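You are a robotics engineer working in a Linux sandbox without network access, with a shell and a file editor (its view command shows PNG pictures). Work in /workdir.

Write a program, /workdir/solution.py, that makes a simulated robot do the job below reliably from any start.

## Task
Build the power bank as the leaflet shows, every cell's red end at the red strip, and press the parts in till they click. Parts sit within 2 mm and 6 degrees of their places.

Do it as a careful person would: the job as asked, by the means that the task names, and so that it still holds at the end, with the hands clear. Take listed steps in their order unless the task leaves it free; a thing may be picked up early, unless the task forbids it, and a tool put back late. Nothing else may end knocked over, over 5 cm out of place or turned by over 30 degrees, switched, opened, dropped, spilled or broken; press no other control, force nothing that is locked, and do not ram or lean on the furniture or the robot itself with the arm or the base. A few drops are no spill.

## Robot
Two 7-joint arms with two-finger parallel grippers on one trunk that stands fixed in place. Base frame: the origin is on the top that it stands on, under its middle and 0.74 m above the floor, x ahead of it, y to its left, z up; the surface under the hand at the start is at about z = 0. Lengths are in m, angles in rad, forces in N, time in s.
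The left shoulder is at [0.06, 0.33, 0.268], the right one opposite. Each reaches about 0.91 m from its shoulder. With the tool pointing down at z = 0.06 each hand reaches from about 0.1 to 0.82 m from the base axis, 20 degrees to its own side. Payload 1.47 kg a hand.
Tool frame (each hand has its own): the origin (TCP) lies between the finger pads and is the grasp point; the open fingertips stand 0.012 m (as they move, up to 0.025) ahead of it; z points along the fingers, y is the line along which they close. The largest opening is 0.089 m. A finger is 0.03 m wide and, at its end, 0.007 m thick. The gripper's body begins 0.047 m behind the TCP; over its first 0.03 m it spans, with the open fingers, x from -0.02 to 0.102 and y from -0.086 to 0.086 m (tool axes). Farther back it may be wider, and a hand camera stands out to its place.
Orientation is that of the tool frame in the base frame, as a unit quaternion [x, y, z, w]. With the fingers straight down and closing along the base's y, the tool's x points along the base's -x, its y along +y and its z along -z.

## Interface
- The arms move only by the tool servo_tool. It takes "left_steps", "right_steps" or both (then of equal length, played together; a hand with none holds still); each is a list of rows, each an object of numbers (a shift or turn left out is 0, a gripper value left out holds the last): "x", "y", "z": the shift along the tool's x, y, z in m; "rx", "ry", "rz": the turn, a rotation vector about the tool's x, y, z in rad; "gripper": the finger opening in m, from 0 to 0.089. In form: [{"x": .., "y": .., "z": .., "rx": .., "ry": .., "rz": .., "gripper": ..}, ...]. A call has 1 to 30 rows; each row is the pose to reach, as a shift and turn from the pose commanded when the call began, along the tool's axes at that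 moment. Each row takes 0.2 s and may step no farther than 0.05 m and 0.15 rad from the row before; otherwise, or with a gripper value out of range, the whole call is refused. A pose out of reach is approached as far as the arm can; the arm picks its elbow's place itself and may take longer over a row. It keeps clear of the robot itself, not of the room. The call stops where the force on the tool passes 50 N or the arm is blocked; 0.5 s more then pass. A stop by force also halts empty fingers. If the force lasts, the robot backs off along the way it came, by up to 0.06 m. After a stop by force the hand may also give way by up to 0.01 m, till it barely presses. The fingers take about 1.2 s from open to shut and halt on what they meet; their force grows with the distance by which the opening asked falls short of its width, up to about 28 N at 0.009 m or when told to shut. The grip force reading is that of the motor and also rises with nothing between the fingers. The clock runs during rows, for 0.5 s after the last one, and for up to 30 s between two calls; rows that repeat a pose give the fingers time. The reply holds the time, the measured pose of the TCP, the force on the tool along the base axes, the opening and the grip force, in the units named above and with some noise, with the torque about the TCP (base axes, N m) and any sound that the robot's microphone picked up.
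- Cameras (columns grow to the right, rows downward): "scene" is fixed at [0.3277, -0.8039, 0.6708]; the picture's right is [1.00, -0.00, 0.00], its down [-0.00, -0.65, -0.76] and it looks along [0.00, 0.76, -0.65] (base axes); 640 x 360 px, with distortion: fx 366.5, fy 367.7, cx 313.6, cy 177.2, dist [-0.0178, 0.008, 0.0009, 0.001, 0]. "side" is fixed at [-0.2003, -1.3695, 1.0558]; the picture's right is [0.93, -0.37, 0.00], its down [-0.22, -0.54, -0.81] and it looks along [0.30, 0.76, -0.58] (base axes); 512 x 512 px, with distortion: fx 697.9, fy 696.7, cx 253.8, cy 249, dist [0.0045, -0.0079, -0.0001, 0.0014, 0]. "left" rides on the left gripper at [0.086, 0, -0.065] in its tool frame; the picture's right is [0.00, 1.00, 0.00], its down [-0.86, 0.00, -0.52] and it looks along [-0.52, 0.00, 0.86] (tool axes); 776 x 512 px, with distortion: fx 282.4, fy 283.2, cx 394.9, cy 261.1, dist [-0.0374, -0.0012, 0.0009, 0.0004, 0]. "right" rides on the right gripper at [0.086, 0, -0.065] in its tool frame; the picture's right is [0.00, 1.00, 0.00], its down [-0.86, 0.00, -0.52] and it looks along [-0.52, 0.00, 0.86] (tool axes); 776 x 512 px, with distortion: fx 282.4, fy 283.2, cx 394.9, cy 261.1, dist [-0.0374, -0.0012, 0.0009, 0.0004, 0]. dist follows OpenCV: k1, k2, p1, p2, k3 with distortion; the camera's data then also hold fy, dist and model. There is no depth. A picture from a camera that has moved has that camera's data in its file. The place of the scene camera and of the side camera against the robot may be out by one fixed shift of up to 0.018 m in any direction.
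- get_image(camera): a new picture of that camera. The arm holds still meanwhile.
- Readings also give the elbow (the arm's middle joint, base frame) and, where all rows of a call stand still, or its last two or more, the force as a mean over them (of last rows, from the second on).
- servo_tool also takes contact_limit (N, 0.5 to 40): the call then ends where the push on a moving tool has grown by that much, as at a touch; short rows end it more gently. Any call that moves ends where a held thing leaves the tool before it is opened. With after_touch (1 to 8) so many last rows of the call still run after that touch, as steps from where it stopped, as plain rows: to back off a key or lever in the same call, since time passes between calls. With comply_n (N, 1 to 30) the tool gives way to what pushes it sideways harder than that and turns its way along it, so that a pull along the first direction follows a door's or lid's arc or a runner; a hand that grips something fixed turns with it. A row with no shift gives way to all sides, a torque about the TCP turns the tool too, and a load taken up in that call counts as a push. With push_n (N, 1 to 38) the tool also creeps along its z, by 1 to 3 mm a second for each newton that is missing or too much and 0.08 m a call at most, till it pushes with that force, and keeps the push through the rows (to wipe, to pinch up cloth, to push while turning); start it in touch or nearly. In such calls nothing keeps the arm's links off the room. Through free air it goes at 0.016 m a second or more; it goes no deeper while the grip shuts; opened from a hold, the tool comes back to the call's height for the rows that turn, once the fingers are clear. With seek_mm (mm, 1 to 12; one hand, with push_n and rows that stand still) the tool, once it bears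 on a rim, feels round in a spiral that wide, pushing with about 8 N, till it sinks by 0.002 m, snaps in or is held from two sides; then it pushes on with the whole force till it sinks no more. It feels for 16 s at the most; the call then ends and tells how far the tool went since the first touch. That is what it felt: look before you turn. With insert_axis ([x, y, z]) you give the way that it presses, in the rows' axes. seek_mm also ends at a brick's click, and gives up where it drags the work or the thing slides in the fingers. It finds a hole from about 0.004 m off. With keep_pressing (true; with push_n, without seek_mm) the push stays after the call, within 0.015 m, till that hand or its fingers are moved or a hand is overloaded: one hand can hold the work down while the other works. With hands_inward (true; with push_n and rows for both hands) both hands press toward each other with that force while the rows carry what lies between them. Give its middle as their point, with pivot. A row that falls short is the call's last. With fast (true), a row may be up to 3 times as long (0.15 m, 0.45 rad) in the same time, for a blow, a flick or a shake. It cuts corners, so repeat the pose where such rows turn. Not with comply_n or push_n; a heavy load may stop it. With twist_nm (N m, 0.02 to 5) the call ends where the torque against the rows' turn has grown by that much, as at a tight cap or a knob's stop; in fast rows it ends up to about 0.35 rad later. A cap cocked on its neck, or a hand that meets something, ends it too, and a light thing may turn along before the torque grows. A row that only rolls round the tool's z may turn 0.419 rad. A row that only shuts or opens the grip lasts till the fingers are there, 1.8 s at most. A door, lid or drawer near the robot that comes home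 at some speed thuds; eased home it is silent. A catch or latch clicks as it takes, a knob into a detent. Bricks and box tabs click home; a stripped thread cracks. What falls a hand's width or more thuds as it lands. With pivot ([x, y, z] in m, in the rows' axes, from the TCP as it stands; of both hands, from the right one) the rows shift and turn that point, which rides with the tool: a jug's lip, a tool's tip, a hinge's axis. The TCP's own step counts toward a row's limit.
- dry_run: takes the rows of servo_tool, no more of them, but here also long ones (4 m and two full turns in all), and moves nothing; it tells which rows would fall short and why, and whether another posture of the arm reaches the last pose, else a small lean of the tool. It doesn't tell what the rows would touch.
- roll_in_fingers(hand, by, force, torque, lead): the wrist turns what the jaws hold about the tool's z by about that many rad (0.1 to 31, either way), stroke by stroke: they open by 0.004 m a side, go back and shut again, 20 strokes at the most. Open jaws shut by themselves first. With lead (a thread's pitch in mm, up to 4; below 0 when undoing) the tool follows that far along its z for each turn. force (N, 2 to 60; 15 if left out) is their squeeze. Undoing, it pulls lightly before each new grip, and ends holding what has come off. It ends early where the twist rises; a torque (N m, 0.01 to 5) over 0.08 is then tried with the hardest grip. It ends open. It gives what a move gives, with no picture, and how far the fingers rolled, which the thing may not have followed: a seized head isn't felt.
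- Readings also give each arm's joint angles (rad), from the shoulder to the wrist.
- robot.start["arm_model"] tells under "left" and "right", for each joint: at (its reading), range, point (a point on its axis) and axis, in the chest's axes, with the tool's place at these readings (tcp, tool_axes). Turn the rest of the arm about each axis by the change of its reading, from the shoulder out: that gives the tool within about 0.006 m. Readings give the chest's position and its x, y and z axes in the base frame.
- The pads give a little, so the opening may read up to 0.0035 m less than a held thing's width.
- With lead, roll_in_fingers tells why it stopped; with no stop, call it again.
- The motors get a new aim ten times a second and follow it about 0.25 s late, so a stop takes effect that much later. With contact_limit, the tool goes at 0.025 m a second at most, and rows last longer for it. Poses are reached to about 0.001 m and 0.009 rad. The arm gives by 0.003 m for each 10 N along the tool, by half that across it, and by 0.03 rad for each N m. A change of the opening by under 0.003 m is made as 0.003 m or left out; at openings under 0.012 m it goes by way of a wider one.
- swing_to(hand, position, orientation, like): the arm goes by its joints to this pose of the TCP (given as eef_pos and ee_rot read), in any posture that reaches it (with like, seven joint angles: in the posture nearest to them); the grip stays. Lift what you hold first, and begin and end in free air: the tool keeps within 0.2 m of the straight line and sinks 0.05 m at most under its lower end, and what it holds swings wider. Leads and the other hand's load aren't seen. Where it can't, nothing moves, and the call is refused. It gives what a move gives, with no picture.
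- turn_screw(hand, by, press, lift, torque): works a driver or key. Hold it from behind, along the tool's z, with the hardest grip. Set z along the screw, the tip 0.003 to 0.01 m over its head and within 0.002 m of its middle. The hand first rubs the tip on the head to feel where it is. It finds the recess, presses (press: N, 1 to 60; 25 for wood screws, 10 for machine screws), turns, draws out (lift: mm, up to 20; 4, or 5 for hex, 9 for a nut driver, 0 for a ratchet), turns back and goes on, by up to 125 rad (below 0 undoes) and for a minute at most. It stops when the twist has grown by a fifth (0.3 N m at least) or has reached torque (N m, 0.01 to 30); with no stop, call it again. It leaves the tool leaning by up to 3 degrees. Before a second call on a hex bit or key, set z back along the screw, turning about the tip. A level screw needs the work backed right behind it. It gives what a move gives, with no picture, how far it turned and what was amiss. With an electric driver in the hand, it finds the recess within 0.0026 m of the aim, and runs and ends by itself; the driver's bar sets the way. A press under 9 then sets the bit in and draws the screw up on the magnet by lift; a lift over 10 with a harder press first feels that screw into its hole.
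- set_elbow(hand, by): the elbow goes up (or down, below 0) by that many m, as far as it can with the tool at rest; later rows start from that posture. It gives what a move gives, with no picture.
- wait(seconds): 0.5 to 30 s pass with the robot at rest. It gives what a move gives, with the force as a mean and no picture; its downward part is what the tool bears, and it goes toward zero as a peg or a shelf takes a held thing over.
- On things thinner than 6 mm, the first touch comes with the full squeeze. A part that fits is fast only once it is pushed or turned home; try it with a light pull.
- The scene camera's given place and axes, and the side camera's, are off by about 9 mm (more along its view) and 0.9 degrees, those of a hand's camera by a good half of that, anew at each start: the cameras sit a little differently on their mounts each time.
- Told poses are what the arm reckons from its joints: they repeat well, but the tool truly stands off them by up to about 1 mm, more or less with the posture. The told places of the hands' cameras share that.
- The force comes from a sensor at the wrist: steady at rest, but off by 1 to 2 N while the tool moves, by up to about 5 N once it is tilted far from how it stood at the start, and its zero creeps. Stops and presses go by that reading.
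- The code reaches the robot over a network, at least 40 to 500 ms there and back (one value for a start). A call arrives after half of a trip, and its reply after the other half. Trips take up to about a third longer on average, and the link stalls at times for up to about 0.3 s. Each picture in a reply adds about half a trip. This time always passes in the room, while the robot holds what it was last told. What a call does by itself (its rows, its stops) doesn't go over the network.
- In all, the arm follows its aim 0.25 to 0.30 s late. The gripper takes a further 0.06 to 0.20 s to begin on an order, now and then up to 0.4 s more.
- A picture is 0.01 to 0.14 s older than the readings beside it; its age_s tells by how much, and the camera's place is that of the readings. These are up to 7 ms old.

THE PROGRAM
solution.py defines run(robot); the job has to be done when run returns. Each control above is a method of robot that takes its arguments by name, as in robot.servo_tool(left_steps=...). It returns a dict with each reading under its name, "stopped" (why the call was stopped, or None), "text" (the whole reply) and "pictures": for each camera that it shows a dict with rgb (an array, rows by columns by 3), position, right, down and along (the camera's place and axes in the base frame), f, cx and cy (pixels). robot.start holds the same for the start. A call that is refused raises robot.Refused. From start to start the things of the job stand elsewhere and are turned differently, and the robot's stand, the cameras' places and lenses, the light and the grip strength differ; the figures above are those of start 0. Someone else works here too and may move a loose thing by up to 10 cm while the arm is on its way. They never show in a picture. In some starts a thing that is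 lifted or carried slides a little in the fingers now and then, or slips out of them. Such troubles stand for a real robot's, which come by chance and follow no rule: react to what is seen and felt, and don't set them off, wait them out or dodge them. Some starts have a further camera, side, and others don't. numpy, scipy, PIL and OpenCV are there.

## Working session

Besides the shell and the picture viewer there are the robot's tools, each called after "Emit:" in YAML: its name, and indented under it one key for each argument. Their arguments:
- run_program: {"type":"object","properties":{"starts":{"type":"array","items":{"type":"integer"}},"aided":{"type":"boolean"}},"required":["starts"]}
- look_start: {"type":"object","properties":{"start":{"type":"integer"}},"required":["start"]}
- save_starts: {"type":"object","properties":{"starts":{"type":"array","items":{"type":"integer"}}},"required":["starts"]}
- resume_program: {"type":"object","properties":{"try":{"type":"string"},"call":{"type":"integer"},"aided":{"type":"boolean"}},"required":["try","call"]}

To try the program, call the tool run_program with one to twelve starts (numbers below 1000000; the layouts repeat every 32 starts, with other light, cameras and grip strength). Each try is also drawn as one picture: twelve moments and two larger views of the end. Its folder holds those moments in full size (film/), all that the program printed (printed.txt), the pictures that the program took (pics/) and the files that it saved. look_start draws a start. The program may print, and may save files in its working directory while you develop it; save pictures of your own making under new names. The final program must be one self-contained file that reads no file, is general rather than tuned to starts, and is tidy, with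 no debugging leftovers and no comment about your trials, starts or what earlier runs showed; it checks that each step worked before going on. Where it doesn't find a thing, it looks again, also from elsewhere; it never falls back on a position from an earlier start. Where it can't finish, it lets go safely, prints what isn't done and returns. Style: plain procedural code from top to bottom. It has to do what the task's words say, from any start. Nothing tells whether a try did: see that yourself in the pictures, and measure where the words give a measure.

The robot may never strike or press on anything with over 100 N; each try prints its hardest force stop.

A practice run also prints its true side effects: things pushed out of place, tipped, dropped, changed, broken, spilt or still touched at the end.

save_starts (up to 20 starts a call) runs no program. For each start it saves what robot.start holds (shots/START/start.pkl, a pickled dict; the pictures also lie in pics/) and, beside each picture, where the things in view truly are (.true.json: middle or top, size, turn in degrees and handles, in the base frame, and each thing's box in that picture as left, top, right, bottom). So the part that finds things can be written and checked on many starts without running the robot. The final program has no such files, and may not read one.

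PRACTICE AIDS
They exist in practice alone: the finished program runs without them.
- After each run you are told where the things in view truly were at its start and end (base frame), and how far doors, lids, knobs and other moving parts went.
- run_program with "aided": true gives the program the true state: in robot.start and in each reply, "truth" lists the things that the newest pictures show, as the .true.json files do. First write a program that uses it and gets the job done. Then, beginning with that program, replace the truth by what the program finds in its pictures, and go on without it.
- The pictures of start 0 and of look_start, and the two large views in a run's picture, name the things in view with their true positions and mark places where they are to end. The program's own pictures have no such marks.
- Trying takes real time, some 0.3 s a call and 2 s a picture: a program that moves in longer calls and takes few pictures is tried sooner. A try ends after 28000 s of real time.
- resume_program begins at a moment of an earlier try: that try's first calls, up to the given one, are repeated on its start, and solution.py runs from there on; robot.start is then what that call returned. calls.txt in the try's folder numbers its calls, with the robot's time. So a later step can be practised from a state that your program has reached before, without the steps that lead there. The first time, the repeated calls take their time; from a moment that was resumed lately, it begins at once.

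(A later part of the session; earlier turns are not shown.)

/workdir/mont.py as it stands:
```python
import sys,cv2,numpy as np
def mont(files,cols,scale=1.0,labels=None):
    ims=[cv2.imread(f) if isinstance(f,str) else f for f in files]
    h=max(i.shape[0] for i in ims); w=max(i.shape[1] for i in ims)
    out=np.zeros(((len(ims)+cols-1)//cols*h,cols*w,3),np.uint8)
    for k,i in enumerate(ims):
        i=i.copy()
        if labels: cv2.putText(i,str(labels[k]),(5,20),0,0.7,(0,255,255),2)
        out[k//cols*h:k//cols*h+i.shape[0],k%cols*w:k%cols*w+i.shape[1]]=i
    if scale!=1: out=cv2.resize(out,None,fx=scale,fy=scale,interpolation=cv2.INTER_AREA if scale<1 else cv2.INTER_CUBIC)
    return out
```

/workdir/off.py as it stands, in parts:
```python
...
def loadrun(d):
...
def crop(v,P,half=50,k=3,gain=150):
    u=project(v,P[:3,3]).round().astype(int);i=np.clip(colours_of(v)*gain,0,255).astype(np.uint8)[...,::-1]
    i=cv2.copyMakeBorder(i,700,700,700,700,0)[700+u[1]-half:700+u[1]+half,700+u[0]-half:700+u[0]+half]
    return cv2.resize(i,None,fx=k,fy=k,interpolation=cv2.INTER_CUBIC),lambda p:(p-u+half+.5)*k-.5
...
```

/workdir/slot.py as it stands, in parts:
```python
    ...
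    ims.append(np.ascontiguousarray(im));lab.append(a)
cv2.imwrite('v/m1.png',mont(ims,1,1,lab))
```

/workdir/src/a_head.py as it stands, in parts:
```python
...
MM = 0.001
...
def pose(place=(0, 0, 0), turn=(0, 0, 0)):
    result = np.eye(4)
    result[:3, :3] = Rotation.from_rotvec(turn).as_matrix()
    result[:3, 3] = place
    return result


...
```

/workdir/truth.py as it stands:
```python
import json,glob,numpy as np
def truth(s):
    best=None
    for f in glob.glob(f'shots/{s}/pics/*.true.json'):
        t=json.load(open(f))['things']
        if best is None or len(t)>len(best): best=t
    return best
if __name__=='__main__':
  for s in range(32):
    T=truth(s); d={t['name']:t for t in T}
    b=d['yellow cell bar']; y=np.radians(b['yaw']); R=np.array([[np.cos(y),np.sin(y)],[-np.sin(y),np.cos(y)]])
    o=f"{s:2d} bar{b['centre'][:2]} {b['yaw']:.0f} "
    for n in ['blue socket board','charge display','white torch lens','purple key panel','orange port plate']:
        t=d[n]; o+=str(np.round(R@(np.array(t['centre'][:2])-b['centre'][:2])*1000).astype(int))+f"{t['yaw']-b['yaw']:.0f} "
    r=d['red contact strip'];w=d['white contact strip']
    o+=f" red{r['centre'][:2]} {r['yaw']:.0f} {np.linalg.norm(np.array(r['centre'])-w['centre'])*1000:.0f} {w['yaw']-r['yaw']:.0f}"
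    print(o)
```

```bash
cd /workdir && python3 - <<'EOF'
import glob,re,collections
S=collections.defaultdict(list)
for f in sorted(glob.glob('/workdir/runs/036_*/notes.txt')):
    for l in open(f):
        m=re.match(r'TRIAL (.*) \| (\[.*\]) ok (\w+) (.*) clicks (\d)',l)
        if m: S[m[1]].append((f.split('start')[1][:2],m[2],m[3]=='True',m[4].split(),m[5]))
for k,v in S.items():
    print(k,len(v),sorted(collections.Counter(len(a[3])-1 if a[2] else -1 for a in v).items()),'clicks',sum(a[4]!='0' for a in v),'end',sorted(float(a[3][-1]) for a in v if a[2])[::4])
    for a in v:
        if not a[2] or len(a[3])>4: print('    ',a[0],a[1],a[2],' '.join(a[3]))
EOF
grep -H "RESULT.*False\|!!\|LOST" runs/036_*/notes.txt | cut -c6-170
```

```text
board 55 [(-1, 5), (0, 11), (1, 24), (2, 7), (3, 4), (4, 1), (5, 1), (6, 2)] clicks 0 end [0.4, 0.7, 1.0, 1.3, 1.4, 1.5, 1.7, 1.7, 1.8, 1.9, 2.0, 2.1, 2.1]
     12 [ 1.2  1.1 -0. ] False 4.3 4.0 3.1 3.3 3.4 4.0 3.3
     12 [-0.7 -1.1  0.3] False 13.0 3.3 3.1 2.8 3.9 3.0 3.2
     12 [ 0.9  0.9 -0.5] True 3.1 2.8 2.8 2.6 2.7 2.1
     12 [0.2 0.5 0.2] False 4.1 2.8 2.7 2.7 3.0 2.9 2.7
     12 [ 1.3 -1.2  0.5] False 4.0 4.0 3.3 4.0 2.9 3.9 5.2
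     19 [ 0.9 -0.1 -0.4] False 10.7 10.4 10.7 10.5 9.0 3.5 2.9
     22 [ 1.3 -1.3 -0.1] True 5.5 5.4 4.7 3.6 2.1
     31 [ 0.5 -1.2  0.2] True 5.1 4.7 4.7 4.6 4.0 2.4 1.4
     4/ [1.2 1.1 0.8] True 9.7 9.2 4.3 5.0 3.9 5.2 1.7
display 40 [(-1, 1), (0, 32), (1, 7)] clicks 0 end [-0.0, 0.4, 0.4, 0.5, 0.6, 0.8, 0.9, 0.9, 1.0, 1.3]
     12 [1.2 1.2 0.1] False 2.1 1.8 1.7 1.7 1.7 1.7 1.9
plate 50 [(-1, 5), (0, 10), (1, 10), (2, 16), (3, 5), (4, 1), (5, 2), (6, 1)] clicks 0 end [-6.5, -5.0, -4.3, -3.5, -2.0, -0.8, -0.6, -0.3, 0.0, 0.1, 0.2, 1.1]
     19 [-0.4  1.1 -0.8] False 6.3 6.2 6.3 6.1 6.2 6.4 6.1
     19 [ 0.7  0.2 -0.5] False 6.4 6.2 6.3 6.3 6.3 6.1 6.2
     19 [0.2 1.  0.5] False 6.4 6.1 6.1 6.1 6.3 6.2 6.2
     19 [-0.8 -1.3 -0. ] False 6.3 6.3 6.1 6.0 6.3 6.3 6.3
     19 [ 0.4 -0.8  0.5] False 6.2 6.1 6.1 6.0 6.1 6.0 6.2
     19 [-0.1 -0.7 -0.8] True 8.6 8.3 7.8 6.5 1.8 -3.1
     22 [1.2 0.5 0.5] True 10.3 10.2 6.4 4.3 -0.6
     4/ [-1.1 -0.6  0.7] True 9.3 9.3 8.9 9.2 8.9 5.5 0.0
     4/ [ 0.2 -1.  -0.8] True 8.2 8.3 8.4 4.9 2.1 -3.2
lens 25 [(0, 5), (1, 1), (2, 11), (3, 8)] clicks 0 end [-2.4, -2.0, -1.2, -0.6, -0.3, 0.3, 1.1]
key 30 [(0, 9), (1, 4), (2, 11), (3, 4), (4, 2)] clicks 0 end [-2.4, -2.2, -2.0, -1.4, -0.3, 0.0, 0.2, 0.9]
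     28 [ 1.  -1.2 -0.6] True 11.0 10.7 5.4 1.7 -1.4
     28 [ 1.  -1.2 -0.2] True 10.8 10.8 5.4 1.4 -2.0
white strip 30 [(0, 9), (1, 7), (2, 9), (3, 2), (4, 2), (6, 1)] clicks 0 end [-1.0, -0.9, -0.8, -0.7, -0.6, -0.5, -0.1, 0.2]
     12 [ 1.2 -0.9  0. ] True 9.8 5.6 3.8 3.0 -0.7
     31 [ 0.8  0.4 -0.1] True 6.2 5.7 4.6 4.9 4.1 4.4 -0.4
     4/ [ 1.2 -0.7 -0. ] True 9.8 6.4 5.3 4.5 -0.6
bar 28 [(0, 28)] clicks 0 end [-1.0, -0.4, -0.1, -0.1, 0.1, 0.2, 0.3]
cover 16 [(-1, 1), (0, 7), (1, 6), (2, 2)] clicks 0 end [1.3, 1.5, 1.7, 1.9]
     20 [ 0.4 -0.6 -0.1] False 16.2 14.0 14.9 14.0 15.4 14.5 15.6
036_start19/notes.txt:!! 162 right stops so far: 1, the hardest at 51 N stopped in row 5 (right hand): the force on the tool passed its limit at 51 N (the readings a
036_start19/notes.txt:  look round LOST [ 276.2 -238.5   63.7]
036_start19/notes.txt:!! 239 right heard: pop | stops so far: 1, the hardest at 51 N None
036_start20/notes.txt:!! 251 right  stopped in row 6 (right hand): the held thing left the tool; the commanded pose is now the measured one
036_start20/notes.txt:  look round LOST [ 282.2 -550.2   52.4]
036_start20/notes.txt:RESULT lens False call 391
036_start20/notes.txt:  look round LOST [ 344.1 -547.4   16.2]
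036_start22/notes.txt:!! 269 right  stopped in row 5 (right hand): the held thing left the tool; the commanded pose is now the measured one
036_start22/notes.txt:  look round LOST [ 167.8 -526.8   52.7]
036_start25/notes.txt:!! 188 right  stopped in row 6 (right hand): the held thing left the tool; the commanded pose is now the measured one
036_start25/notes.txt:  look round LOST [ 269.  -646.2   49. ]
036_start31/notes.txt:!! 211 right  stopped in row 14 (right hand): the held thing left the tool; the commanded pose is now the measured one
036_start31/notes.txt:  look round LOST [ 318.9 -123.9   74.4]
036_start31/notes.txt:  look round LOST [ 318.8 -124.2   34. ]
036_start31/notes.txt:  look round LOST [ 316.3 -322.2   16.5]
```

```bash
cd /workdir && grep -v "in above" runs/036_start19/notes.txt | cut -c1-190 | head -70; grep -n -B4 -A3 "mv 162 " runs/036_start19/log.txt | cut -c1-260
```

```text
case right [20, 19, 18, 16, 10, 20, 18] [319.3 -20.4 -90.1]
case left [20, 18, 14, 17, 18, 19] [320.4 -19.7 -89.9]
plan board call 73 t130 right cost 20.9 w39 p0  [ 278.  -238.7   22.5] r236 tw-2.5 lean 0.00 0.00
  case 5 [-0.2  0.1 -0.   0. ] view 22
plan board call 78 t176 right cost 20.3 w39 p0  [ 278.  -238.7   22.5] r236 tw-2.5 lean 0.00 0.00
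  close 0.035 [ 276.2 -239.7   23. ] -115 s1.00 true [-1.   0.4  1.2] 0 tilt 0;
plan board call 85 t184 right cost 20.2 w39 p0  [ 276.2 -239.7   23. ] r234 tw-2.4 lean 0.00 0.00
  short [0.5 0.7 0.2] False
  held [ 0.7 -0.4  1.  -0.   0.4 -0.1] s1.00 op 39.1 true [-0.6  0.1  0.6] -1 tilt 0
  case 0 [ 0.  0.  0. -0.] view 25
TRIAL board | [ 0.4  0.2 -0.6] ok True 3.7 1.9 clicks 0
TRIAL board | [-0.8  1.1  0.6] ok True 22.0 9.3 5.6 2.1 clicks 0
TRIAL board | [-0.1 -0.4  0.5] ok True 4.9 2.1 clicks 0
TRIAL board | [-1.2  1.1  0.4] ok True 20.8 10.7 4.9 1.8 clicks 0
TRIAL board | [ 0.4  0.1 -0. ] ok True 2.9 1.5 clicks 0
  held [ 1.1 -0.1  1.7 -0.   0.6 -0. ] s1.00 op 39.1 true [-1.7 -0.1  0.8] -0 tilt 5
  case 0 [ 0.  0.  0. -0.] view 26
  held [ 0.4  0.1  1.1 -0.   0.4 -0. ] s1.00 op 39.1 true [-2.2  0.5 -0.5] 0 tilt 4
  case 0 [ 0.  0.  0. -0.] view 27
  held [ 0.8 -0.   0.5 -0.   0.4 -0. ] s1.00 op 39.1 true [-2.3  0.3 -1.8] -0 tilt 4
  case 0 [ 0.  0.  0. -0.] view 28
  set down [448. -28.  24.]
!! 162 right stops so far: 1, the hardest at 51 N stopped in row 5 (right hand): the force on the tool passed its limit at 51 N (the readings are from after the stop); the commanded pose is 
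  set down [ 277.7 -236.3   38.5]
  look round LOST [ 276.2 -238.5   63.7]
  located board s0.69 [ 275.9 -239.    15.4] yaw -115 tilt 1 ('true', array([ 277., -238.,   20.]), -115.0, 0) view 29
  close 0 [ 275.9 -238.5   22.2] -115 s1.00 true [-0.9  0.8  2.1] 0 tilt 0;
plan board call 183 t380 right cost 0.6 w39 p0  [ 275.9 -238.5   22.2] r234 tw0.7 lean 0.00 0.00
  case 8 [1.3 2.2 4.3 1.3] view 33
plan board call 186 t390 right cost 0.3 w39 p0  [ 275.9 -238.5   22.2] r234 tw0.7 lean 0.00 0.00
plan board call 190 t396 right cost 0.2 w39 p0  [ 275.9 -238.5   22.2] r234 tw0.7 lean 0.00 0.00
  short [-0.3 -0.   0. ] False
  held [ 0.1 -0.7 -0.   0.  -0.  -0. ] s0.93 op 39.1 true [-0.7  0.6  1.7] -0 tilt 0
  case 7 [1.2 2.9 4.1 1.3] view 35
TRIAL board | [ 0.9 -0.1 -0.4] ok False 10.7 10.4 10.7 10.5 9.0 3.5 2.9 clicks 0
TRIAL board | [ 1.3 -0.4  0.3] ok True 8.4 3.5 0.5 clicks 0
TRIAL board | [ 0.1 -0.6 -0.7] ok True 3.6 1.2 clicks 0
TRIAL board | [0.4 0.5 0.3] ok True 2.5 0.4 clicks 0
TRIAL board | [-1.4 -0.1  0.2] ok True 3.5 0.4 clicks 0
  held [-0.2 -0.3 -0.2 -0.  -0.   0. ] s0.93 op 39.1 true [-0.6 -0.1  1.5] 0 tilt 2
  case 10 [-0.2  0.3 -0.   0.1] view 36
  push 16 0 43.7
  push 24 1 43.2
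!! 239 right heard: pop | stops so far: 1, the hardest at 51 N None
RESULT board True call 240
plan display call 240 t503 right cost 21.6 w28 p1  [ 255.5 -288.2   18. ] r198 tw-2.2 lean 0.00 0.00
  case 5 [ 0.3 -0.8  0.1 -0.1] view 37
plan display call 247 t523 right cost 20.7 w28 p1  [ 255.5 -288.2   18. ] r198 tw-2.2 lean 0.00 0.00
  close 0.035 [ 252.3 -289.2   18.3] -115 s0.88 true [-0.5  0.5 -0.3] 0 tilt 0;
plan display call 254 t531 right cost 20.4 w28 p1  [ 252.3 -289.2   18.3] r194 tw-2.2 lean 0.00 0.00
  short [ 0.1 -0.1  0.1] False
  held [-0.1 -0.5  0.6  0.  -0.   0. ] s0.62 op 28.1 true [-1.   0.4 -0.3] 0 tilt 1
  case 2 [-0.2 -0.   0.   0. ] view 40
TRIAL display | [-0.8  0.  -0.1] ok True 0.8 clicks 0
TRIAL display | [-0.7  1.   0.1] ok True 2.1 1.0 clicks 0
TRIAL display | [ 1.   0.2 -0.5] ok True 0.9 clicks 0
TRIAL display | [-1.3 -1.1 -0.5] ok True 2.9 0.9 clicks 0
TRIAL display | [-0.1 -0.1  0.5] ok True 2.1 1.0 clicks 0
  held [-0.  -0.7  0.4  0.  -0.1  0. ] s0.63 op 28.1 true [-0.5  0.2 -0.6] -0 tilt 1
  case 2 [-0.1 -0.2 -0.   0. ] view 41
  push 16 0 54.4
  push 24 0 54.2
  press display True proud 1.1
  push 14 0 57.2
  push 22 0 57.2
  push 30 1 56.1
  after true [-0.4  1.2  0. ] 0 tilt 0
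RESULT display True call 307
plan plate call 307 t624 right cost 22.5 w3 p1  [ 192.  -431.7   23. ] r167 tw-3.0 lean -0.05 0.27
  case 10 [-0.8 -0.3  0.1  0.1] view 43
209-  in above 5.7 [ 1.3  0.   6.2 -0.4] [  4.7 -14.6  -1.5] call 158
210- mv 159 r t344 at [ 318.7 -102.3   65.4] miss [-0.6  0.5  1.4  6.6  1.1 -2.6] F [  1.7 -11.1   0.8] op 39.1    q -0.2 -0.2 1.0 2.7 0.2 0.6 2.2
211-  set down [448. -28.  24.]
212- mv 161 r t346 at [318.8 -99.1  81.9] miss [-0.4  3.6  1.8 15.2 -0.5  0.8] F [ 1.4 -4.6  0.7] op 39.1    q -0.2 -0.2 1.0 2.7 0.3 0.6 2.1
213: mv 162 r t348 at [ 328.  -102.2   57.7] miss [-120.   -74.2  -22.3  -85.7   81.3   20.6] F [-0.5 -1.2  0.2] op 39.1  STOP stops so far: 1, the hardest at 51 N q -0.3 0.1 1.0 2.5 -0.1 0.7 2.4
214-!! 162 right stops so far: 1, the hardest at 51 N stopped in row 5 (right hand): the force on the tool passed its limit at 51 N (the readings are from after the stop); the commanded pose is now the measured one
215-  set down [ 277.7 -236.3   38.5]
216- mv 164 r t350 at [ 326.7 -101.4   82.9] miss [-1.3  0.8  0.1  3.  -2.8  1.4] F [-0.1  0.1  0.8] op 39.1   stops so far: 1, the hardest at 51 N q -0.3 -0.1 1.0 2.5 0.1 0.8 2.2
```

```bash
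cd /workdir && awk '/plan lens/{f=1} f' runs/036_start20/notes.txt | grep -v "in above" | cut -c1-200 | head -42; echo; awk '/plan lens/{f=1} f' runs/036_start22/notes.txt | grep -v "in above" | cut -c1-200 | head -60
```

```text
plan lens call 233 t405 right cost 21.5 w4 p-1  [ 282.5 -550.2   23. ] r313 tw2.4 lean 0.00 0.00
  case 11 [-0.   0.6 -0.1  0.1] view 37
plan lens call 238 t421 right cost 20.8 w4 p-1  [ 282.5 -550.2   23. ] r313 tw2.4 lean 0.00 0.00
  close 0.035 [ 282.3 -550.    22.7] 88 s1.00 true [-0.1  1.3  0.8] 0 tilt 0;
plan lens call 245 t429 right cost 20.4 w4 p-1  [ 282.3 -550.    22.7] r313 tw2.3 lean 0.00 0.00
  short [-0.9 -0.4  0.2] False
!! 251 right  stopped in row 6 (right hand): the held thing left the tool; the commanded pose is now the measured one
  look round LOST [ 282.2 -550.2   52.4]
  located lens s0.91 [ 274.3 -547.8   10.6] yaw -89 tilt 66 ('true', array([ 274., -548.,   10.]), -88.0, 115) view 40
plan lens None
  located lens s0.91 [ 274.4 -547.9   10.9] yaw 91 tilt 66 ('true', array([ 274., -548.,   10.]), -88.0, 115) view 52
plan lens None
plan lens call 330 t578 right cost 22.6 w4 p0  [ 452.  -695.7   23. ] r536 tw-2.3 lean -0.21 0.18
  case 7 [-0.  -0.5  0.2  0.2] view 64
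plan lens call 334 t600 right cost 22.6 w4 p0  [ 452.  -695.7   23. ] r536 tw-2.3 lean -0.21 0.18
  close 0.035
  close 0.13
  located lens s0.83 [ 275.2 -548.1   11.1] yaw -177 tilt 94 ('true', array([ 274., -548.,   10.]), -88.0, 115) view 67
  located lens s0.91 [ 274.  -547.8   11.3] yaw -178 tilt 88 ('true', array([ 274., -548.,   10.]), -88.0, 115) view 71
plan lens None
plan lens None
RESULT lens False call 391
plan key call 391 t689 right cost 20.6 w4 p0  [ 279.5 -602.7   23. ] r350 tw-0.8 lean 0.00 0.00
  case 6 [-1.4  0.9 -0.6 -1.2] view 83
plan key call 396 t714 right cost 20.6 w4 p0  [ 279.5 -602.7   23. ] r350 tw-0.8 lean 0.00 0.00
  close 0.035 [ 279.7 -602.1   22.9] 87 s1.00 true [0.1 0.7 0.6] 1 tilt 0;
plan key call 403 t720 right cost 20.2 w4 p0  [ 279.7 -602.1   22.9] r350 tw-0.7 lean 0.00 0.00
  short [ 0.2 -0.7 -0.5] False
  held [-0.  0. -0.  0.  0. -0.] s0.00 op 4.0 true [1.  0.4 0.1] -0 tilt 1
  case 0 [ 0.  0.  0. -0.] view 86
TRIAL key | [ 0.8  1.2 -0.7] ok True 10.3 3.9 -2.2 clicks 0
TRIAL key | [-1.3  0.9 -0.1] ok True 10.3 1.8 -2.1 clicks 0
TRIAL key | [-0.6  1.2 -0.3] ok True 9.1 1.4 -2.4 clicks 0
TRIAL key | [ 0.2 -1.  -0. ] ok True 0.3 clicks 0
TRIAL key | [1.2 0.  0.5] ok True 8.8 3.5 -2.0 clicks 0
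  held [-0. -0.  0. -0.  0.  0.] s0.00 op 4.0 true [ 0.1 -0.6  0.5] -0 tilt 0
  case 0 [ 0.  0.  0. -0.] view 87
  press key True proud -0.4
  push 10 0 57.6
  after true [ 0.5 -0.2  0.5] -0 tilt 0
RESULT key True call 455
plan white strip call 455 t809 right cost 21.4 w4 p0  [420.   93.8  21. ] r556 tw-2.3 lean 0.00 0.00

plan lens call 253 t456 right cost 21.2 w4 p-1  [ 168.5 -528.6   23. ] r226 tw2.4 lean 0.00 0.00
  case 11 [ 0.2 -0.5 -0.  -0.1] view 38
plan lens call 256 t461 right cost 21.0 w4 p-1  [ 168.5 -528.6   23. ] r226 tw2.4 lean 0.00 0.00
  close 0.035 [ 167.6 -526.3   22.8] 78 s1.00 true [-0.8  0.4  0.7] -0 tilt 0;
plan lens call 263 t469 right cost 20.6 w4 p-1  [ 167.6 -526.3   22.8] r224 tw2.4 lean 0.00 0.00
  short [-0.1 -0.1  0.1] False
!! 269 right  stopped in row 5 (right hand): the held thing left the tool; the commanded pose is now the measured one
  look round LOST [ 167.8 -526.8   52.7]
  located lens s0.75 [ 167.6 -527.3   14.9] yaw -101 tilt 180 ('true', array([ 167., -527.,   14.]), -101.0, 0) view 41
  close 0 [ 167.6 -527.6   22.8] -101 s0.99 true [-0.5 -0.7  0.7] -0 tilt 0;
plan lens call 285 t512 right cost 10.3 w20 p-1 FETCH z-1.0 [ 167.6 -527.6   22.8] r225 tw0.9 lean 0.00 0.00
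plan lens call 290 t531 right cost 9.4 w20 p-1 FETCH z-1.0 [ 167.6 -527.6   22.8] r225 tw0.9 lean 0.00 0.00
  short [ 0.5  0.  -0.2] False
  measured 20.50 for 0.02
  set down [ 423.6 -279.6   38.3]
  look round placed [ 423.7 -279.9   54.4]
  located lens s0.58 [ 329.6 -151.6   19.5] yaw -69 tilt 114 ('true', array([ 425., -281.,   10.]), -90.0, 0) view 46
  located lens s0.70 [ 424.8 -280.7    9.8] yaw -92 tilt 1 ('true', array([ 425., -281.,   10.]), -90.0, 0) view 50
  located lens s0.61 [ 319.  -113.6   41.6] yaw -180 tilt 3 ('true', array([ 425., -281.,   10.]), -90.0, 0) view 54
plan lens None
  located lens s0.60 [ 316.  -193.2   19.4] yaw -167 tilt 61 ('true', array([ 425., -281.,   10.]), -90.0, 0) view 66
  located lens s0.68 [ 495.3 -176.1   36.5] yaw -25 tilt 93 ('true', array([ 425., -281.,   10.]), -90.0, 0) view 70
  located lens s0.54 [ 502.4 -231.1   30.1] yaw -34 tilt 180 ('true', array([ 425., -281.,   10.]), -90.0, 0) view 74
  located lens s0.73 [ 488.8 -183.2   40.6] yaw 159 tilt 92 ('true', array([ 425., -281.,   10.]), -90.0, 0) view 78
  located lens s0.68 [ 324.6 -303.3   33.6] yaw 178 tilt 95 ('true', array([ 425., -281.,   10.]), -90.0, 0) view 82
  located lens s0.67 [ 324.9 -148.4   16.8] yaw -178 tilt 119 ('true', array([ 425., -281.,   10.]), -90.0, 0) view 86
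plan lens call 450 t850 right cost 38.8 w20 p0 FETCH z-0.0 [ 315.4 -148.7   17.9] r334 tw-0.5 lean -0.38 0.37
  located lens s0.68 [ 425.8 -281.     8.2] yaw -3 tilt 90 ('true', array([ 425., -281.,   10.]), -90.0, 0) view 91
  located lens s0.64 [ 316.5 -151.    20. ] yaw 10 tilt 57 ('true', array([ 425., -281.,   10.]), -90.0, 0) view 95
  located lens s0.68 [ 425.2 -280.9    9.5] yaw 7 tilt 90 ('true', array([ 425., -281.,   10.]), -90.0, 0) view 99
  close 0 [ 425.1 -280.6   19.2] -90 s0.98 true [ 0.4 -0.1  0.3] 0 tilt 0;
plan lens call 491 t935 right cost 9.9 w20 p0 FETCH z-1.0 [ 425.1 -280.6   19.2] r368 tw-0.1 lean 0.00 0.00
plan lens call 494 t946 right cost 9.2 w20 p0 FETCH z-1.0 [ 425.1 -280.6   19.2] r368 tw-0.1 lean 0.00 0.00
  short [-0.4 -0.4  0.2] False
  measured 20.10 for 0.02
  set down [ 424.3 -231.6   38.4]
  look round placed [ 424.2 -231.6   53.5]
  located lens s0.56 [ 322.7 -101.7   51.4] yaw -123 tilt 104 ('true', array([ 424., -232.,   10.]), -90.0, 0) view 104
plan lens None
  located lens s0.61 [ 322.6 -102.    51.8] yaw -160 tilt 129 ('true', array([ 424., -232.,   10.]), -90.0, 0) view 116
CAP
```

```bash
cd /workdir && export OMP_NUM_THREADS=1 && cat off.py && cat > sw.py <<'EOF'
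from off import *
# sw.py cols half k run:view:x,y,z ...   crops round a base point
cols,half,k=int(sys.argv[1]),int(sys.argv[2]),float(sys.argv[3]);ims=[];lab=[]
for a in sys.argv[4:]:
    r,ns,w=a.split(':');V=loadrun(glob.glob('runs/%s'%r.replace('_','_start'))[0])
    for n in (range(*map(int,ns.split('-'))) if '-' in ns else [int(ns)]):
        v=V[n];im,_=crop(v,pose(np.array(eval(w))*MM),half,k,255);ims.append(im);lab.append('%s %d'%(r,n))
cv2.imwrite('v/m1.png',mont(ims,cols,1,lab))
EOF
python3 sw.py 4 45 3.5 036_20:40-44:274,-548,10 036_22:46-50:425,-281,10 036_22:104-108:424,-232,10; grep -n -A3 -B8 "mv 239 " runs/036_start19/log.txt | cut -c1-220; grep -B6 -A8 "LOST \[ 344\|LOST \[ 316.3" runs/036_start20/notes.txt runs/036_start31/notes.txt | cut -c28-200
```

```text
import glob,json,re,os,sys,time,pickle
for f in ('a_head','k_things','b_arm','c_see','d_case','e_fit','e_loc','f_look','g_plan','h_work'):
    if os.path.exists(f'/workdir/src/{f}.py'): exec(open(f'/workdir/src/{f}.py').read())
from mont import mont
from truth import truth
np.set_printoptions(precision=1,suppress=True,linewidth=220)
NOM=np.eye(4);_a=np.radians(31.0)
def load(f,gap=.0888):
    p=json.load(open(f[:-4]+'.json'));hand='left' if 'left' in os.path.basename(f) else 'right'
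    told=np.eye(4);told[:3]=np.column_stack([p[k] for k in ('right','down','along','position')])
    return dict(hand=hand,rgb=cv2.imread(f)[:,:,::-1].copy(),told=told,tool=told@inverse(NOM),gap=gap,focal=np.array([p['f'],p['fy']]),centre=np.array([p['cx'],p['cy']]),dist=np.array(p['dist'],float),file=f)
_s=pickle.load(open('/workdir/shots/7/start.pkl','rb'));_p=_s['pictures']['right']
_t=np.eye(4);_t[:3]=np.column_stack([_p[k] for k in ('right','down','along','position')])
NOM=inverse(pose(_s['right_eef_pos'],Rotation.from_quat(_s['right_ee_rot']).as_rotvec()))@_t
def pics(d): return [f for f in sorted(glob.glob(d+'/pics/*t.png')) if '000_' not in f]
def bgr(v): return np.ascontiguousarray(v['rgb'][...,::-1])
NAMES={'red c':'red strip','white c':'white strip','blue':'board','charge':'display','orange':'plate','white t':'lens','purple':'key','green':'cell','yellow':'bar'}
def tposes(T):
    out=[]
    for t in T or []:
        n=[v for k,v in NAMES.items() if t['name'].startswith(k)]
        if n: out.append((n[0],flat(*t['centre'][:2],t['centre'][2] if n[0]=='cell' else THINGS[n[0]]['heights'][0]*MM,np.radians(t['yaw']))))
    return out
def loadrun(d):
    V=pickle.load(open(d+'/views.pkl','rb'));F=pics(d)
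    for v,f in zip(V,F): v['rgb']=cv2.imread(f)[:,:,::-1].copy();v['file']=f
    V=V[:len(F)]
    world['mount']={h:np.zeros(6) for h in HANDS}
    world['table colour']={h:table_colour([v for v in V[:8] if v['hand']==h]) for h in HANDS}
    for v in V: world['mount'][v['hand']]=v['mount']
    if d in DATA:
        if not os.path.exists(d+'/cal.pkl'):
            jig=find('jig',V[:8],(.28,0),(.2,.5))[0];C={}
            for h in HANDS:
                W=[v for v in V[8:18] if v['hand']==h]
                c=max((fit_case(W[0],fit_case(W[0],flat(*jig[:2,3],0,yaw_of(jig)+t),.014)[0],.003) for t in (0,np.pi)),key=lambda f:len(f[1]))[0]
                C[h]=calibrate(h,[(v,*fit_case(v,c,.003)[1:]) for v in W],c)
            pickle.dump((world['mount'],C),open(d+'/cal.pkl','wb'))
        world['mount'],world['case']=pickle.load(open(d+'/cal.pkl','rb'))
    return V
DATA=['runs/018_start26']+sorted(glob.glob('runs/019_*'))
def crop(v,P,half=50,k=3,gain=150):
    u=project(v,P[:3,3]).round().astype(int);i=np.clip(colours_of(v)*gain,0,255).astype(np.uint8)[...,::-1]
    i=cv2.copyMakeBorder(i,700,700,700,700,0)[700+u[1]-half:700+u[1]+half,700+u[0]-half:700+u[0]+half]
    return cv2.resize(i,None,fx=k,fy=k,interpolation=cv2.INTER_CUBIC),lambda p:(p-u+half+.5)*k-.5
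LAST={}
def note_fit(name,seen,targets,P): LAST.update(seen=seen,targets=targets,P=P)
def drawfit(i,half=60,k=3,centre=None):
    v,_,_,pts,ac=LAST['seen'][i];t,sharp=LAST['targets'][i];P=LAST['P']
    im,f=crop(v,P if centre is None else centre,half,k);im=np.ascontiguousarray(im);px=project(v,apply(P,pts));e=t-(px*ac).sum(1)
    for p,a,ee,s in zip(px,ac,e,sharp):
        cv2.circle(im,tuple((f(p)*16).astype(int)),20,(0,255,0) if s and abs(ee)<1.3 else (0,0,255),-1,cv2.LINE_AA,4)
    return im
SC=[]
def note_score(n,s,P): SC.append(s)
def drop(e):
    world['table colour']=e['tc'];world['mount']=e['mount'];v=e['views'][0];world['case']=v['case'];world['jig']=('jig',raised(v['case'][v['hand']],.013));world['loose']=list(v['loose']);world['built']=[];world['front']=world['jig'][1][0,3]+.08
    return [dict(v,rgb=cv2.imread(v['file'])[:,:,::-1].copy()) for v in e['views']]
313- mv 235 r t492 at [ 319.7 -104.9   46.7] miss [-0.   1.1  2.6  5.8 -4.1 -0. ] F [ 0.  -0.4  1.3] op 39.1 {'contact_limit': 3} STOP stops so far: 1, the hardest at 51 N q 0.7 -0.0 0.0 2.7 0.0 0.5 -0.9
314-  in above 2.6 [-1.2  0.   3.1 -0. ] [ 0.  -0.4  1.3] call 235
315- mv 236 r t496 at [ 320.  -106.7   44.2] miss [ 0.3 -0.7 -2.5 -4.1  0.2 -0. ] F [ 0.4 -0.8  2.2] op 39.1 {'push_n': 3.5}  stops so far: 1, the hardest at 51 N q 0.7 -0.0 0.0 2.7 0.0 0.5 -0.9
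316-  in above 0.1 [ 0.8  0.3  0.6 -0. ] [ 0.4 -0.8  2.2] call 236
317- mv 237 r t497 at [ 320.2 -106.3   43.7] miss [ 0.4 -0.2 -0.5 -3.3  0.1 -0. ] F [-3.  -5.7 16.6] op 39.1 {'push_n': 16}  stops so far: 1, the hardest at 51 N q 0.7 -0.0 0.0 2.7 -0.0 0.5 -0.9
318-  push 16 0 43.7
319- mv 238 r t499 at [ 320.2 -105.9   43.2] miss [  0.3   0.3  -0.9 -13.9   0.1  -2.9] F [-7.4 -4.8 23.7] op 39.1 {'push_n': 24}  heard: snap | stops so far: 1, the hardest at 51 N q 0.7 -0.0 0.0 2.7 -0.0 0.5 -0.8
320-  push 24 1 43.2
321: mv 239 r t501 at [ 320.1 -105.8   44.2] miss [  0.2   0.3   0.3 -11.1   0.1  -2.3] F [0.  0.1 0.4] op 46.0   heard: pop | stops so far: 1, the hardest at 51 N q 0.7 -0.0 0.0 2.7 -0.0 0.5 -0.8
322-!! 239 right heard: pop | stops so far: 1, the hardest at 51 N None
323- mv 240 r t503 at [ 319.3 -107.    70.9] miss [-0.7 -0.9 -9.7  5.2  2.9 -0.4] F [-0.3 -0.1  0.4] op 46.0   stops so far: 1, the hardest at 51 N q 0.7 -0.1 0.0 2.7 0.0 0.6 -0.9
324-RESULT board True call 240
  after true [0.6 0.4 0.5] 0 tilt 0
RESULT white strip True call 511
plan bar call 511 t894 right cost 20.7 w18 p0  [ 347.5 -547.7   17. ] r361 tw-1.0 lean 0.00 0.00
  close 0.035 [ 344.1 -547.4   16.2] 88 s1.00 true [-0.6  0.1  1.3] 0 tilt 0;
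plan bar call 517 t900 right cost 20.2 w18 p0  [ 344.1 -547.4   16.2] r358 tw-1.0 lean 0.00 0.00
  short [-0.3 -0.3 -3.5] False
  look round LOST [ 344.1 -547.4   16.2]
  located bar s0.94 [ 345.3 -547.2   15.1] yaw -92 tilt 0 ('true', array([ 344., -548.,   16.]), -92.0, 0) view 97
  close 0 [ 345.8 -547.6   15.9] -92 s1.00 true [ 0.5 -1.8  1.6] 0 tilt 0;
plan bar call 536 t930 right cost 0.2 w18 p0  [ 345.8 -547.6   15.9] r359 tw2.2 lean 0.00 0.00
  case 12 [-0.   1.9 -0.  -0.1] view 101
plan bar call 539 t939 right cost 0.7 w18 p0  [ 345.8 -547.6   15.9] r359 tw2.2 lean 0.00 0.00
plan bar call 543 t945 right cost 0.2 w18 p0  [ 345.8 -547.6   15.9] r359 tw2.2 lean 0.00 0.00
  short [ 0.4  0.2 -3. ] False
  held [ 0.1  1.6  0.6 -0.  -0.5  0.2] s0.77 op 18.1 true [0.3 0.6 1.1] 0 tilt 2

plan bar call 558 t889 right cost 20.9 w18 p1  [ 317.5 -322.3   17. ] r258 tw-1.4 lean 0.00 0.00
  case 13 [-0.3  0.3  0.3 -0. ] view 71
plan bar call 565 t906 right cost 20.7 w18 p1  [ 317.5 -322.3   17. ] r258 tw-1.4 lean 0.00 0.00
  close 0.035 [ 316.3 -322.2   16.5] 99 s1.00 true [-0.9 -0.6  1. ] -0 tilt 0;
plan bar call 572 t912 right cost 20.2 w18 p1  [ 316.3 -322.2   16.5] r256 tw-1.4 lean 0.00 0.00
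  short [-0.7 -0.2 -3.6] False
  look round LOST [ 316.3 -322.2   16.5]
  located bar s0.97 [ 316.2 -322.2   15.3] yaw -81 tilt 0 ('true', array([ 317., -323.,   16.]), -81.0, 0) view 74
  close 0 [ 316.1 -322.4   15.9] -81 s1.00 true [0.8 0.8 1.6] -0 tilt 0;
plan bar call 593 t946 right cost 0.3 w18 p0  [ 316.1 -322.4   15.9] r256 tw1.7 lean 0.00 0.00
  case 12 [ 0.5 -0.1 -0.  -0.1] view 78
plan bar call 596 t954 right cost 0.7 w18 p0  [ 316.1 -322.4   15.9] r256 tw1.7 lean 0.00 0.00
plan bar call 600 t958 right cost 0.2 w18 p0  [ 316.1 -322.4   15.9] r256 tw1.7 lean 0.00 0.00
  short [-0.1 -0.1 -2.3] False
  held [ 0.5 -0.5  1.4  0.   0.3 -0. ] s1.00 op 18.0 true [0.2 0.4 1.4] 0 tilt 0
```

View /workdir/v/m1.png

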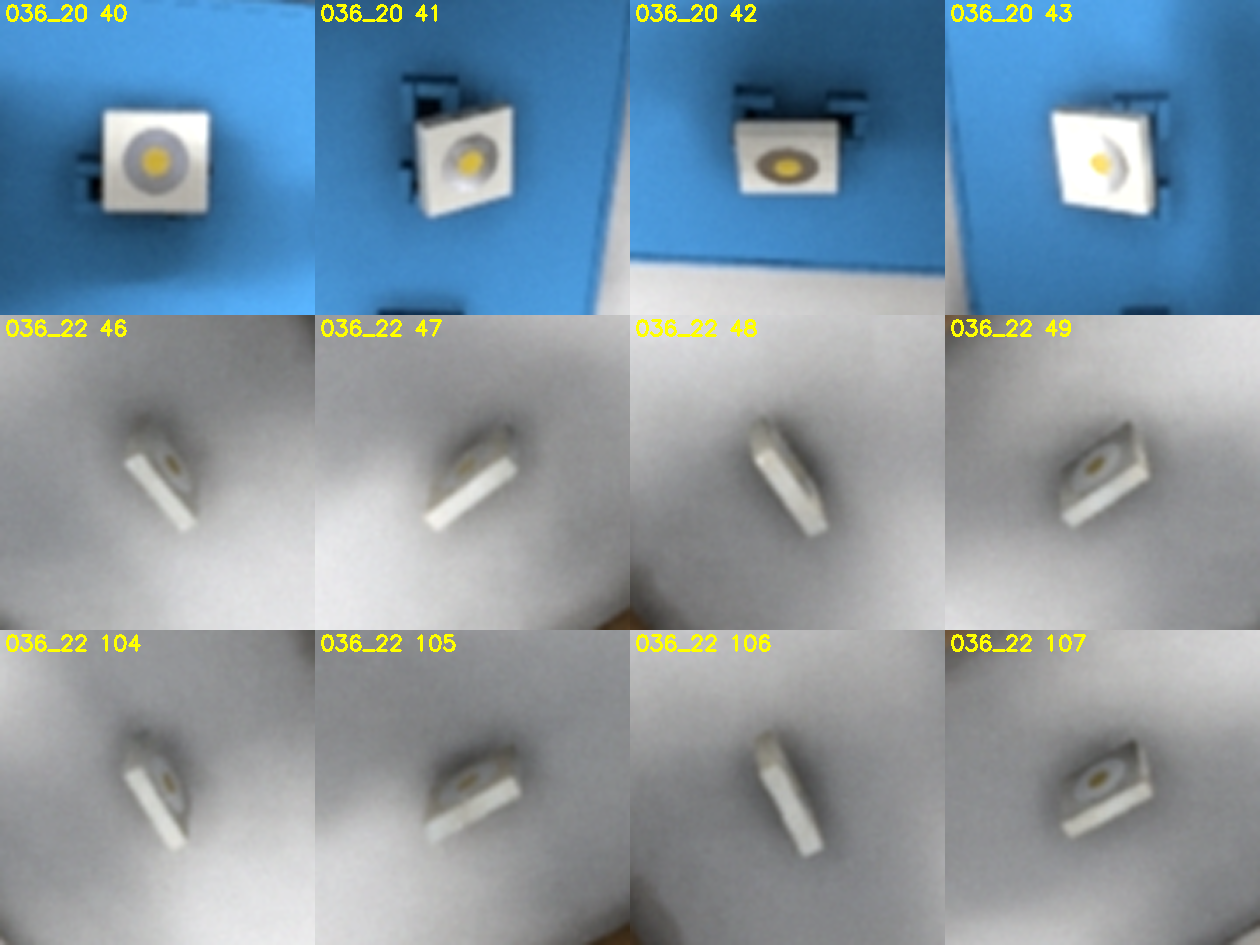

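```bash
cd /workdir && grep -v "^plan" runs/036_start12/notes.txt | sed -n 4,72p | grep -v "call [0-9]*$" | cut -c1-150; grep -B12 "RESULT board" runs/036_start12/notes.txt | cut -c1-150;  awk '/plan cover/{f=1} f' runs/036_start20/notes.txt | cut -c1-150 | head -24; grep -h "push\|RESULT" runs/036_start{25,28,4}/notes.txt | tr '\n' ';' | cut -c1-2500
```

```text
  close 0.035 [ 267.8 -256.1   22.3] -90 s0.97 true [ 0.9 -0.8  2. ] 0 tilt 0;
  short [-0.4 -0.1 -0.1] False
  held [0.5 0.4 0.4 0.  0.3 0.2] s0.93 op 39.2 true [ 0.9 -0.5  1.5] 1 tilt 0
  case 1 [-0.3 -0.5  0.  -0. ] view 25
TRIAL board | [ 1.2  1.1 -0. ] ok False 4.3 4.0 3.1 3.3 3.4 4.0 3.3 clicks 0
TRIAL board | [-0.7 -1.1  0.3] ok False 13.0 3.3 3.1 2.8 3.9 3.0 3.2 clicks 0
TRIAL board | [ 0.9  0.9 -0.5] ok True 3.1 2.8 2.8 2.6 2.7 2.1 clicks 0
TRIAL board | [0.2 0.5 0.2] ok False 4.1 2.8 2.7 2.7 3.0 2.9 2.7 clicks 0
TRIAL board | [ 1.3 -1.2  0.5] ok False 4.0 4.0 3.3 4.0 2.9 3.9 5.2 clicks 0
  held [ 0.4 -0.2  0.7  0.   0.3  0. ] s0.93 op 39.2 true [ 0.7 -0.7  1. ] 1 tilt 0
  case 1 [-0.8 -0.8  0.   0. ] view 26
  held [0.3 0.1 0.6 0.  0.2 0. ] s1.00 op 39.2 true [0.4 0.2 0.1] 0 tilt 1
  case 1 [-0.4 -0.7  0.  -0. ] view 27
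  held [ 0.3 -0.3  0.4  0.   0.2  0. ] s0.96 op 39.2 true [-0.3 -0.4  0.1] 0 tilt 1
  case 1 [-0.6 -0.4  0.   0. ] view 28
  in above 0.7 [-0.1 -0.2  1.3  0. ] [ 1.3 -1.9  3. ] call 228
TRIAL board | [-0.4 -0.8  0.2] ok True 3.2 0.7 clicks 0
  in above 9.8 [-1.7 -1.5 10.4 -0.5] [ 0.2 -0.8  0.7] call 232
  in above 0.9 [ 0.1 -0.8  1.5 -0.5] [ 2.1 -4.4  0.6] call 233
TRIAL board | [-1.3 -1.3 -0.4] ok True 9.8 0.9 clicks 0
  in above 0.9 [ 0.8  0.1  1.5 -0.4] [0.  0.2 1.7] call 237
TRIAL board | [ 1.3  0.1 -0.5] ok True 0.9 clicks 0
  held [ 0.1  0.5 -0.1 -0.   0.   0.1] s0.54 op 39.2 true [-0.   0.4  0.9] 0 tilt 0
  case 12 [ 0.5  0.2 -0.2  0. ] view 36
  in above 2.5 [ 0.1 -0.   3.  -0.2] [ 0.  -0.3 -0.1] call 244
  in above 0.9 [ 0.4 -0.2  1.4  0.3] [-0.3 -1.1  1.2] call 245
  push 16 1 43.9
RESULT board True call 248
plan cover call 586 t997 right cost 20.7 w16 p0  [ 440.  -553.2   20. ] r441 tw2.0 lean 0.00 0.00
  close 0.035 [ 438.7 -551.2   23. ] -92 s1.00 ;
plan cover call 593 t1006 right cost 20.2 w16 p0  [ 438.7 -551.2   23. ] r439 tw2.1 lean 0.00 0.00
  short [ 0.1 -0.4  0.1] False
  held [-3.8 -0.4 -1.8 -0.   0.2  0. ] s0.73 op 16.0 
  case 0 [-0.  0.  0.  0.] view 108
  in above 16.2 [ 0.4 -0.4 16.7 -0.1] [ 0.5  0.2 -0.6] call 604
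  in above 14.0 [ 1.4 -0.8 14.5 -0.3] [ 1.1 -2.8  2.4] call 605
  in above 14.9 [ 1.4 -1.  15.4 -0.3] [ 1.1 -2.2  0.3] call 606
  in above 14.0 [ 1.5 -0.2 14.5 -0.3] [ 1.  -4.9  3.7] call 607
  in above 15.4 [ 1.1 -0.3 15.8 -0.3] [ 1.4 -2.4  1.1] call 608
  in above 14.5 [ 1.3 -0.3 15.  -0.1] [ 1.  -5.4  3.5] call 609
  in above 15.6 [ 1.1 -1.2 16.  -0.3] [ 1.9 -3.7  0.8] call 610
TRIAL cover | [ 0.4 -0.6 -0.1] ok False 16.2 14.0 14.9 14.0 15.4 14.5 15.6 clicks 0
  in above 15.8 [ 0.7 -0.6 16.2  0. ] [ 0.6  0.3 -0.4] call 613
  in above 13.7 [-1.5  0.9 14.2 -0.1] [ 1.2 -0.9  2.7] call 614
  in above 5.8 [-2.3  0.5  6.3 -0.1] [-0.7  3.6  0.5] call 615
  in above 5.7 [-2.3  0.6  6.2  0. ] [-1.3  3.7  2.8] call 616
CAP
  push 16 1 44.0;RESULT board True call 126;  push 16 1 52.5;RESULT display True call 171;  push 10 0 57.8;RESULT plate True call 303;  push 10 0 57.8;RESULT lens True call 370;  push 10 0 58.0;RESULT key True call 431;  push 10 0 55.9;RESULT white strip True call 495;  push 14 0 61.4;  push 22 1 60.3;RESULT bar True call 544;  push 16 0 74.1;  push 24 1 73.0;RESULT cover True call 597;  push 16 0 43.7;  push 24 0 43.6;  push 14 1 48.2;RESULT board True call 142;  push 16 1 52.7;RESULT display True call 194;  push 10 0 58.0;RESULT plate True call 263;  push 10 0 57.9;RESULT lens True call 329;  push 10 0 58.1;RESULT key True call 393;  push 10 0 55.6;RESULT white strip True call 461;  push 14 0 61.4;  push 22 1 60.6;RESULT bar True call 518;  push 16 0 74.0;  push 24 1 72.9;RESULT cover True call 567;  push 16 1 44.0;RESULT board True call 235;  push 16 1 52.7;RESULT display True call 286;  push 10 0 57.8;RESULT plate True call 355;  push 10 0 57.7;RESULT lens True call 415;  push 10 0 57.9;RESULT key True call 476;  push 10 0 55.9;RESULT white strip True call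 539;  push 14 0 61.2;  push 22 1 60.0;RESULT bar True call 594;  push 16 0 72.8;  push 24 1 71.5;RESULT cover True call 641;
```

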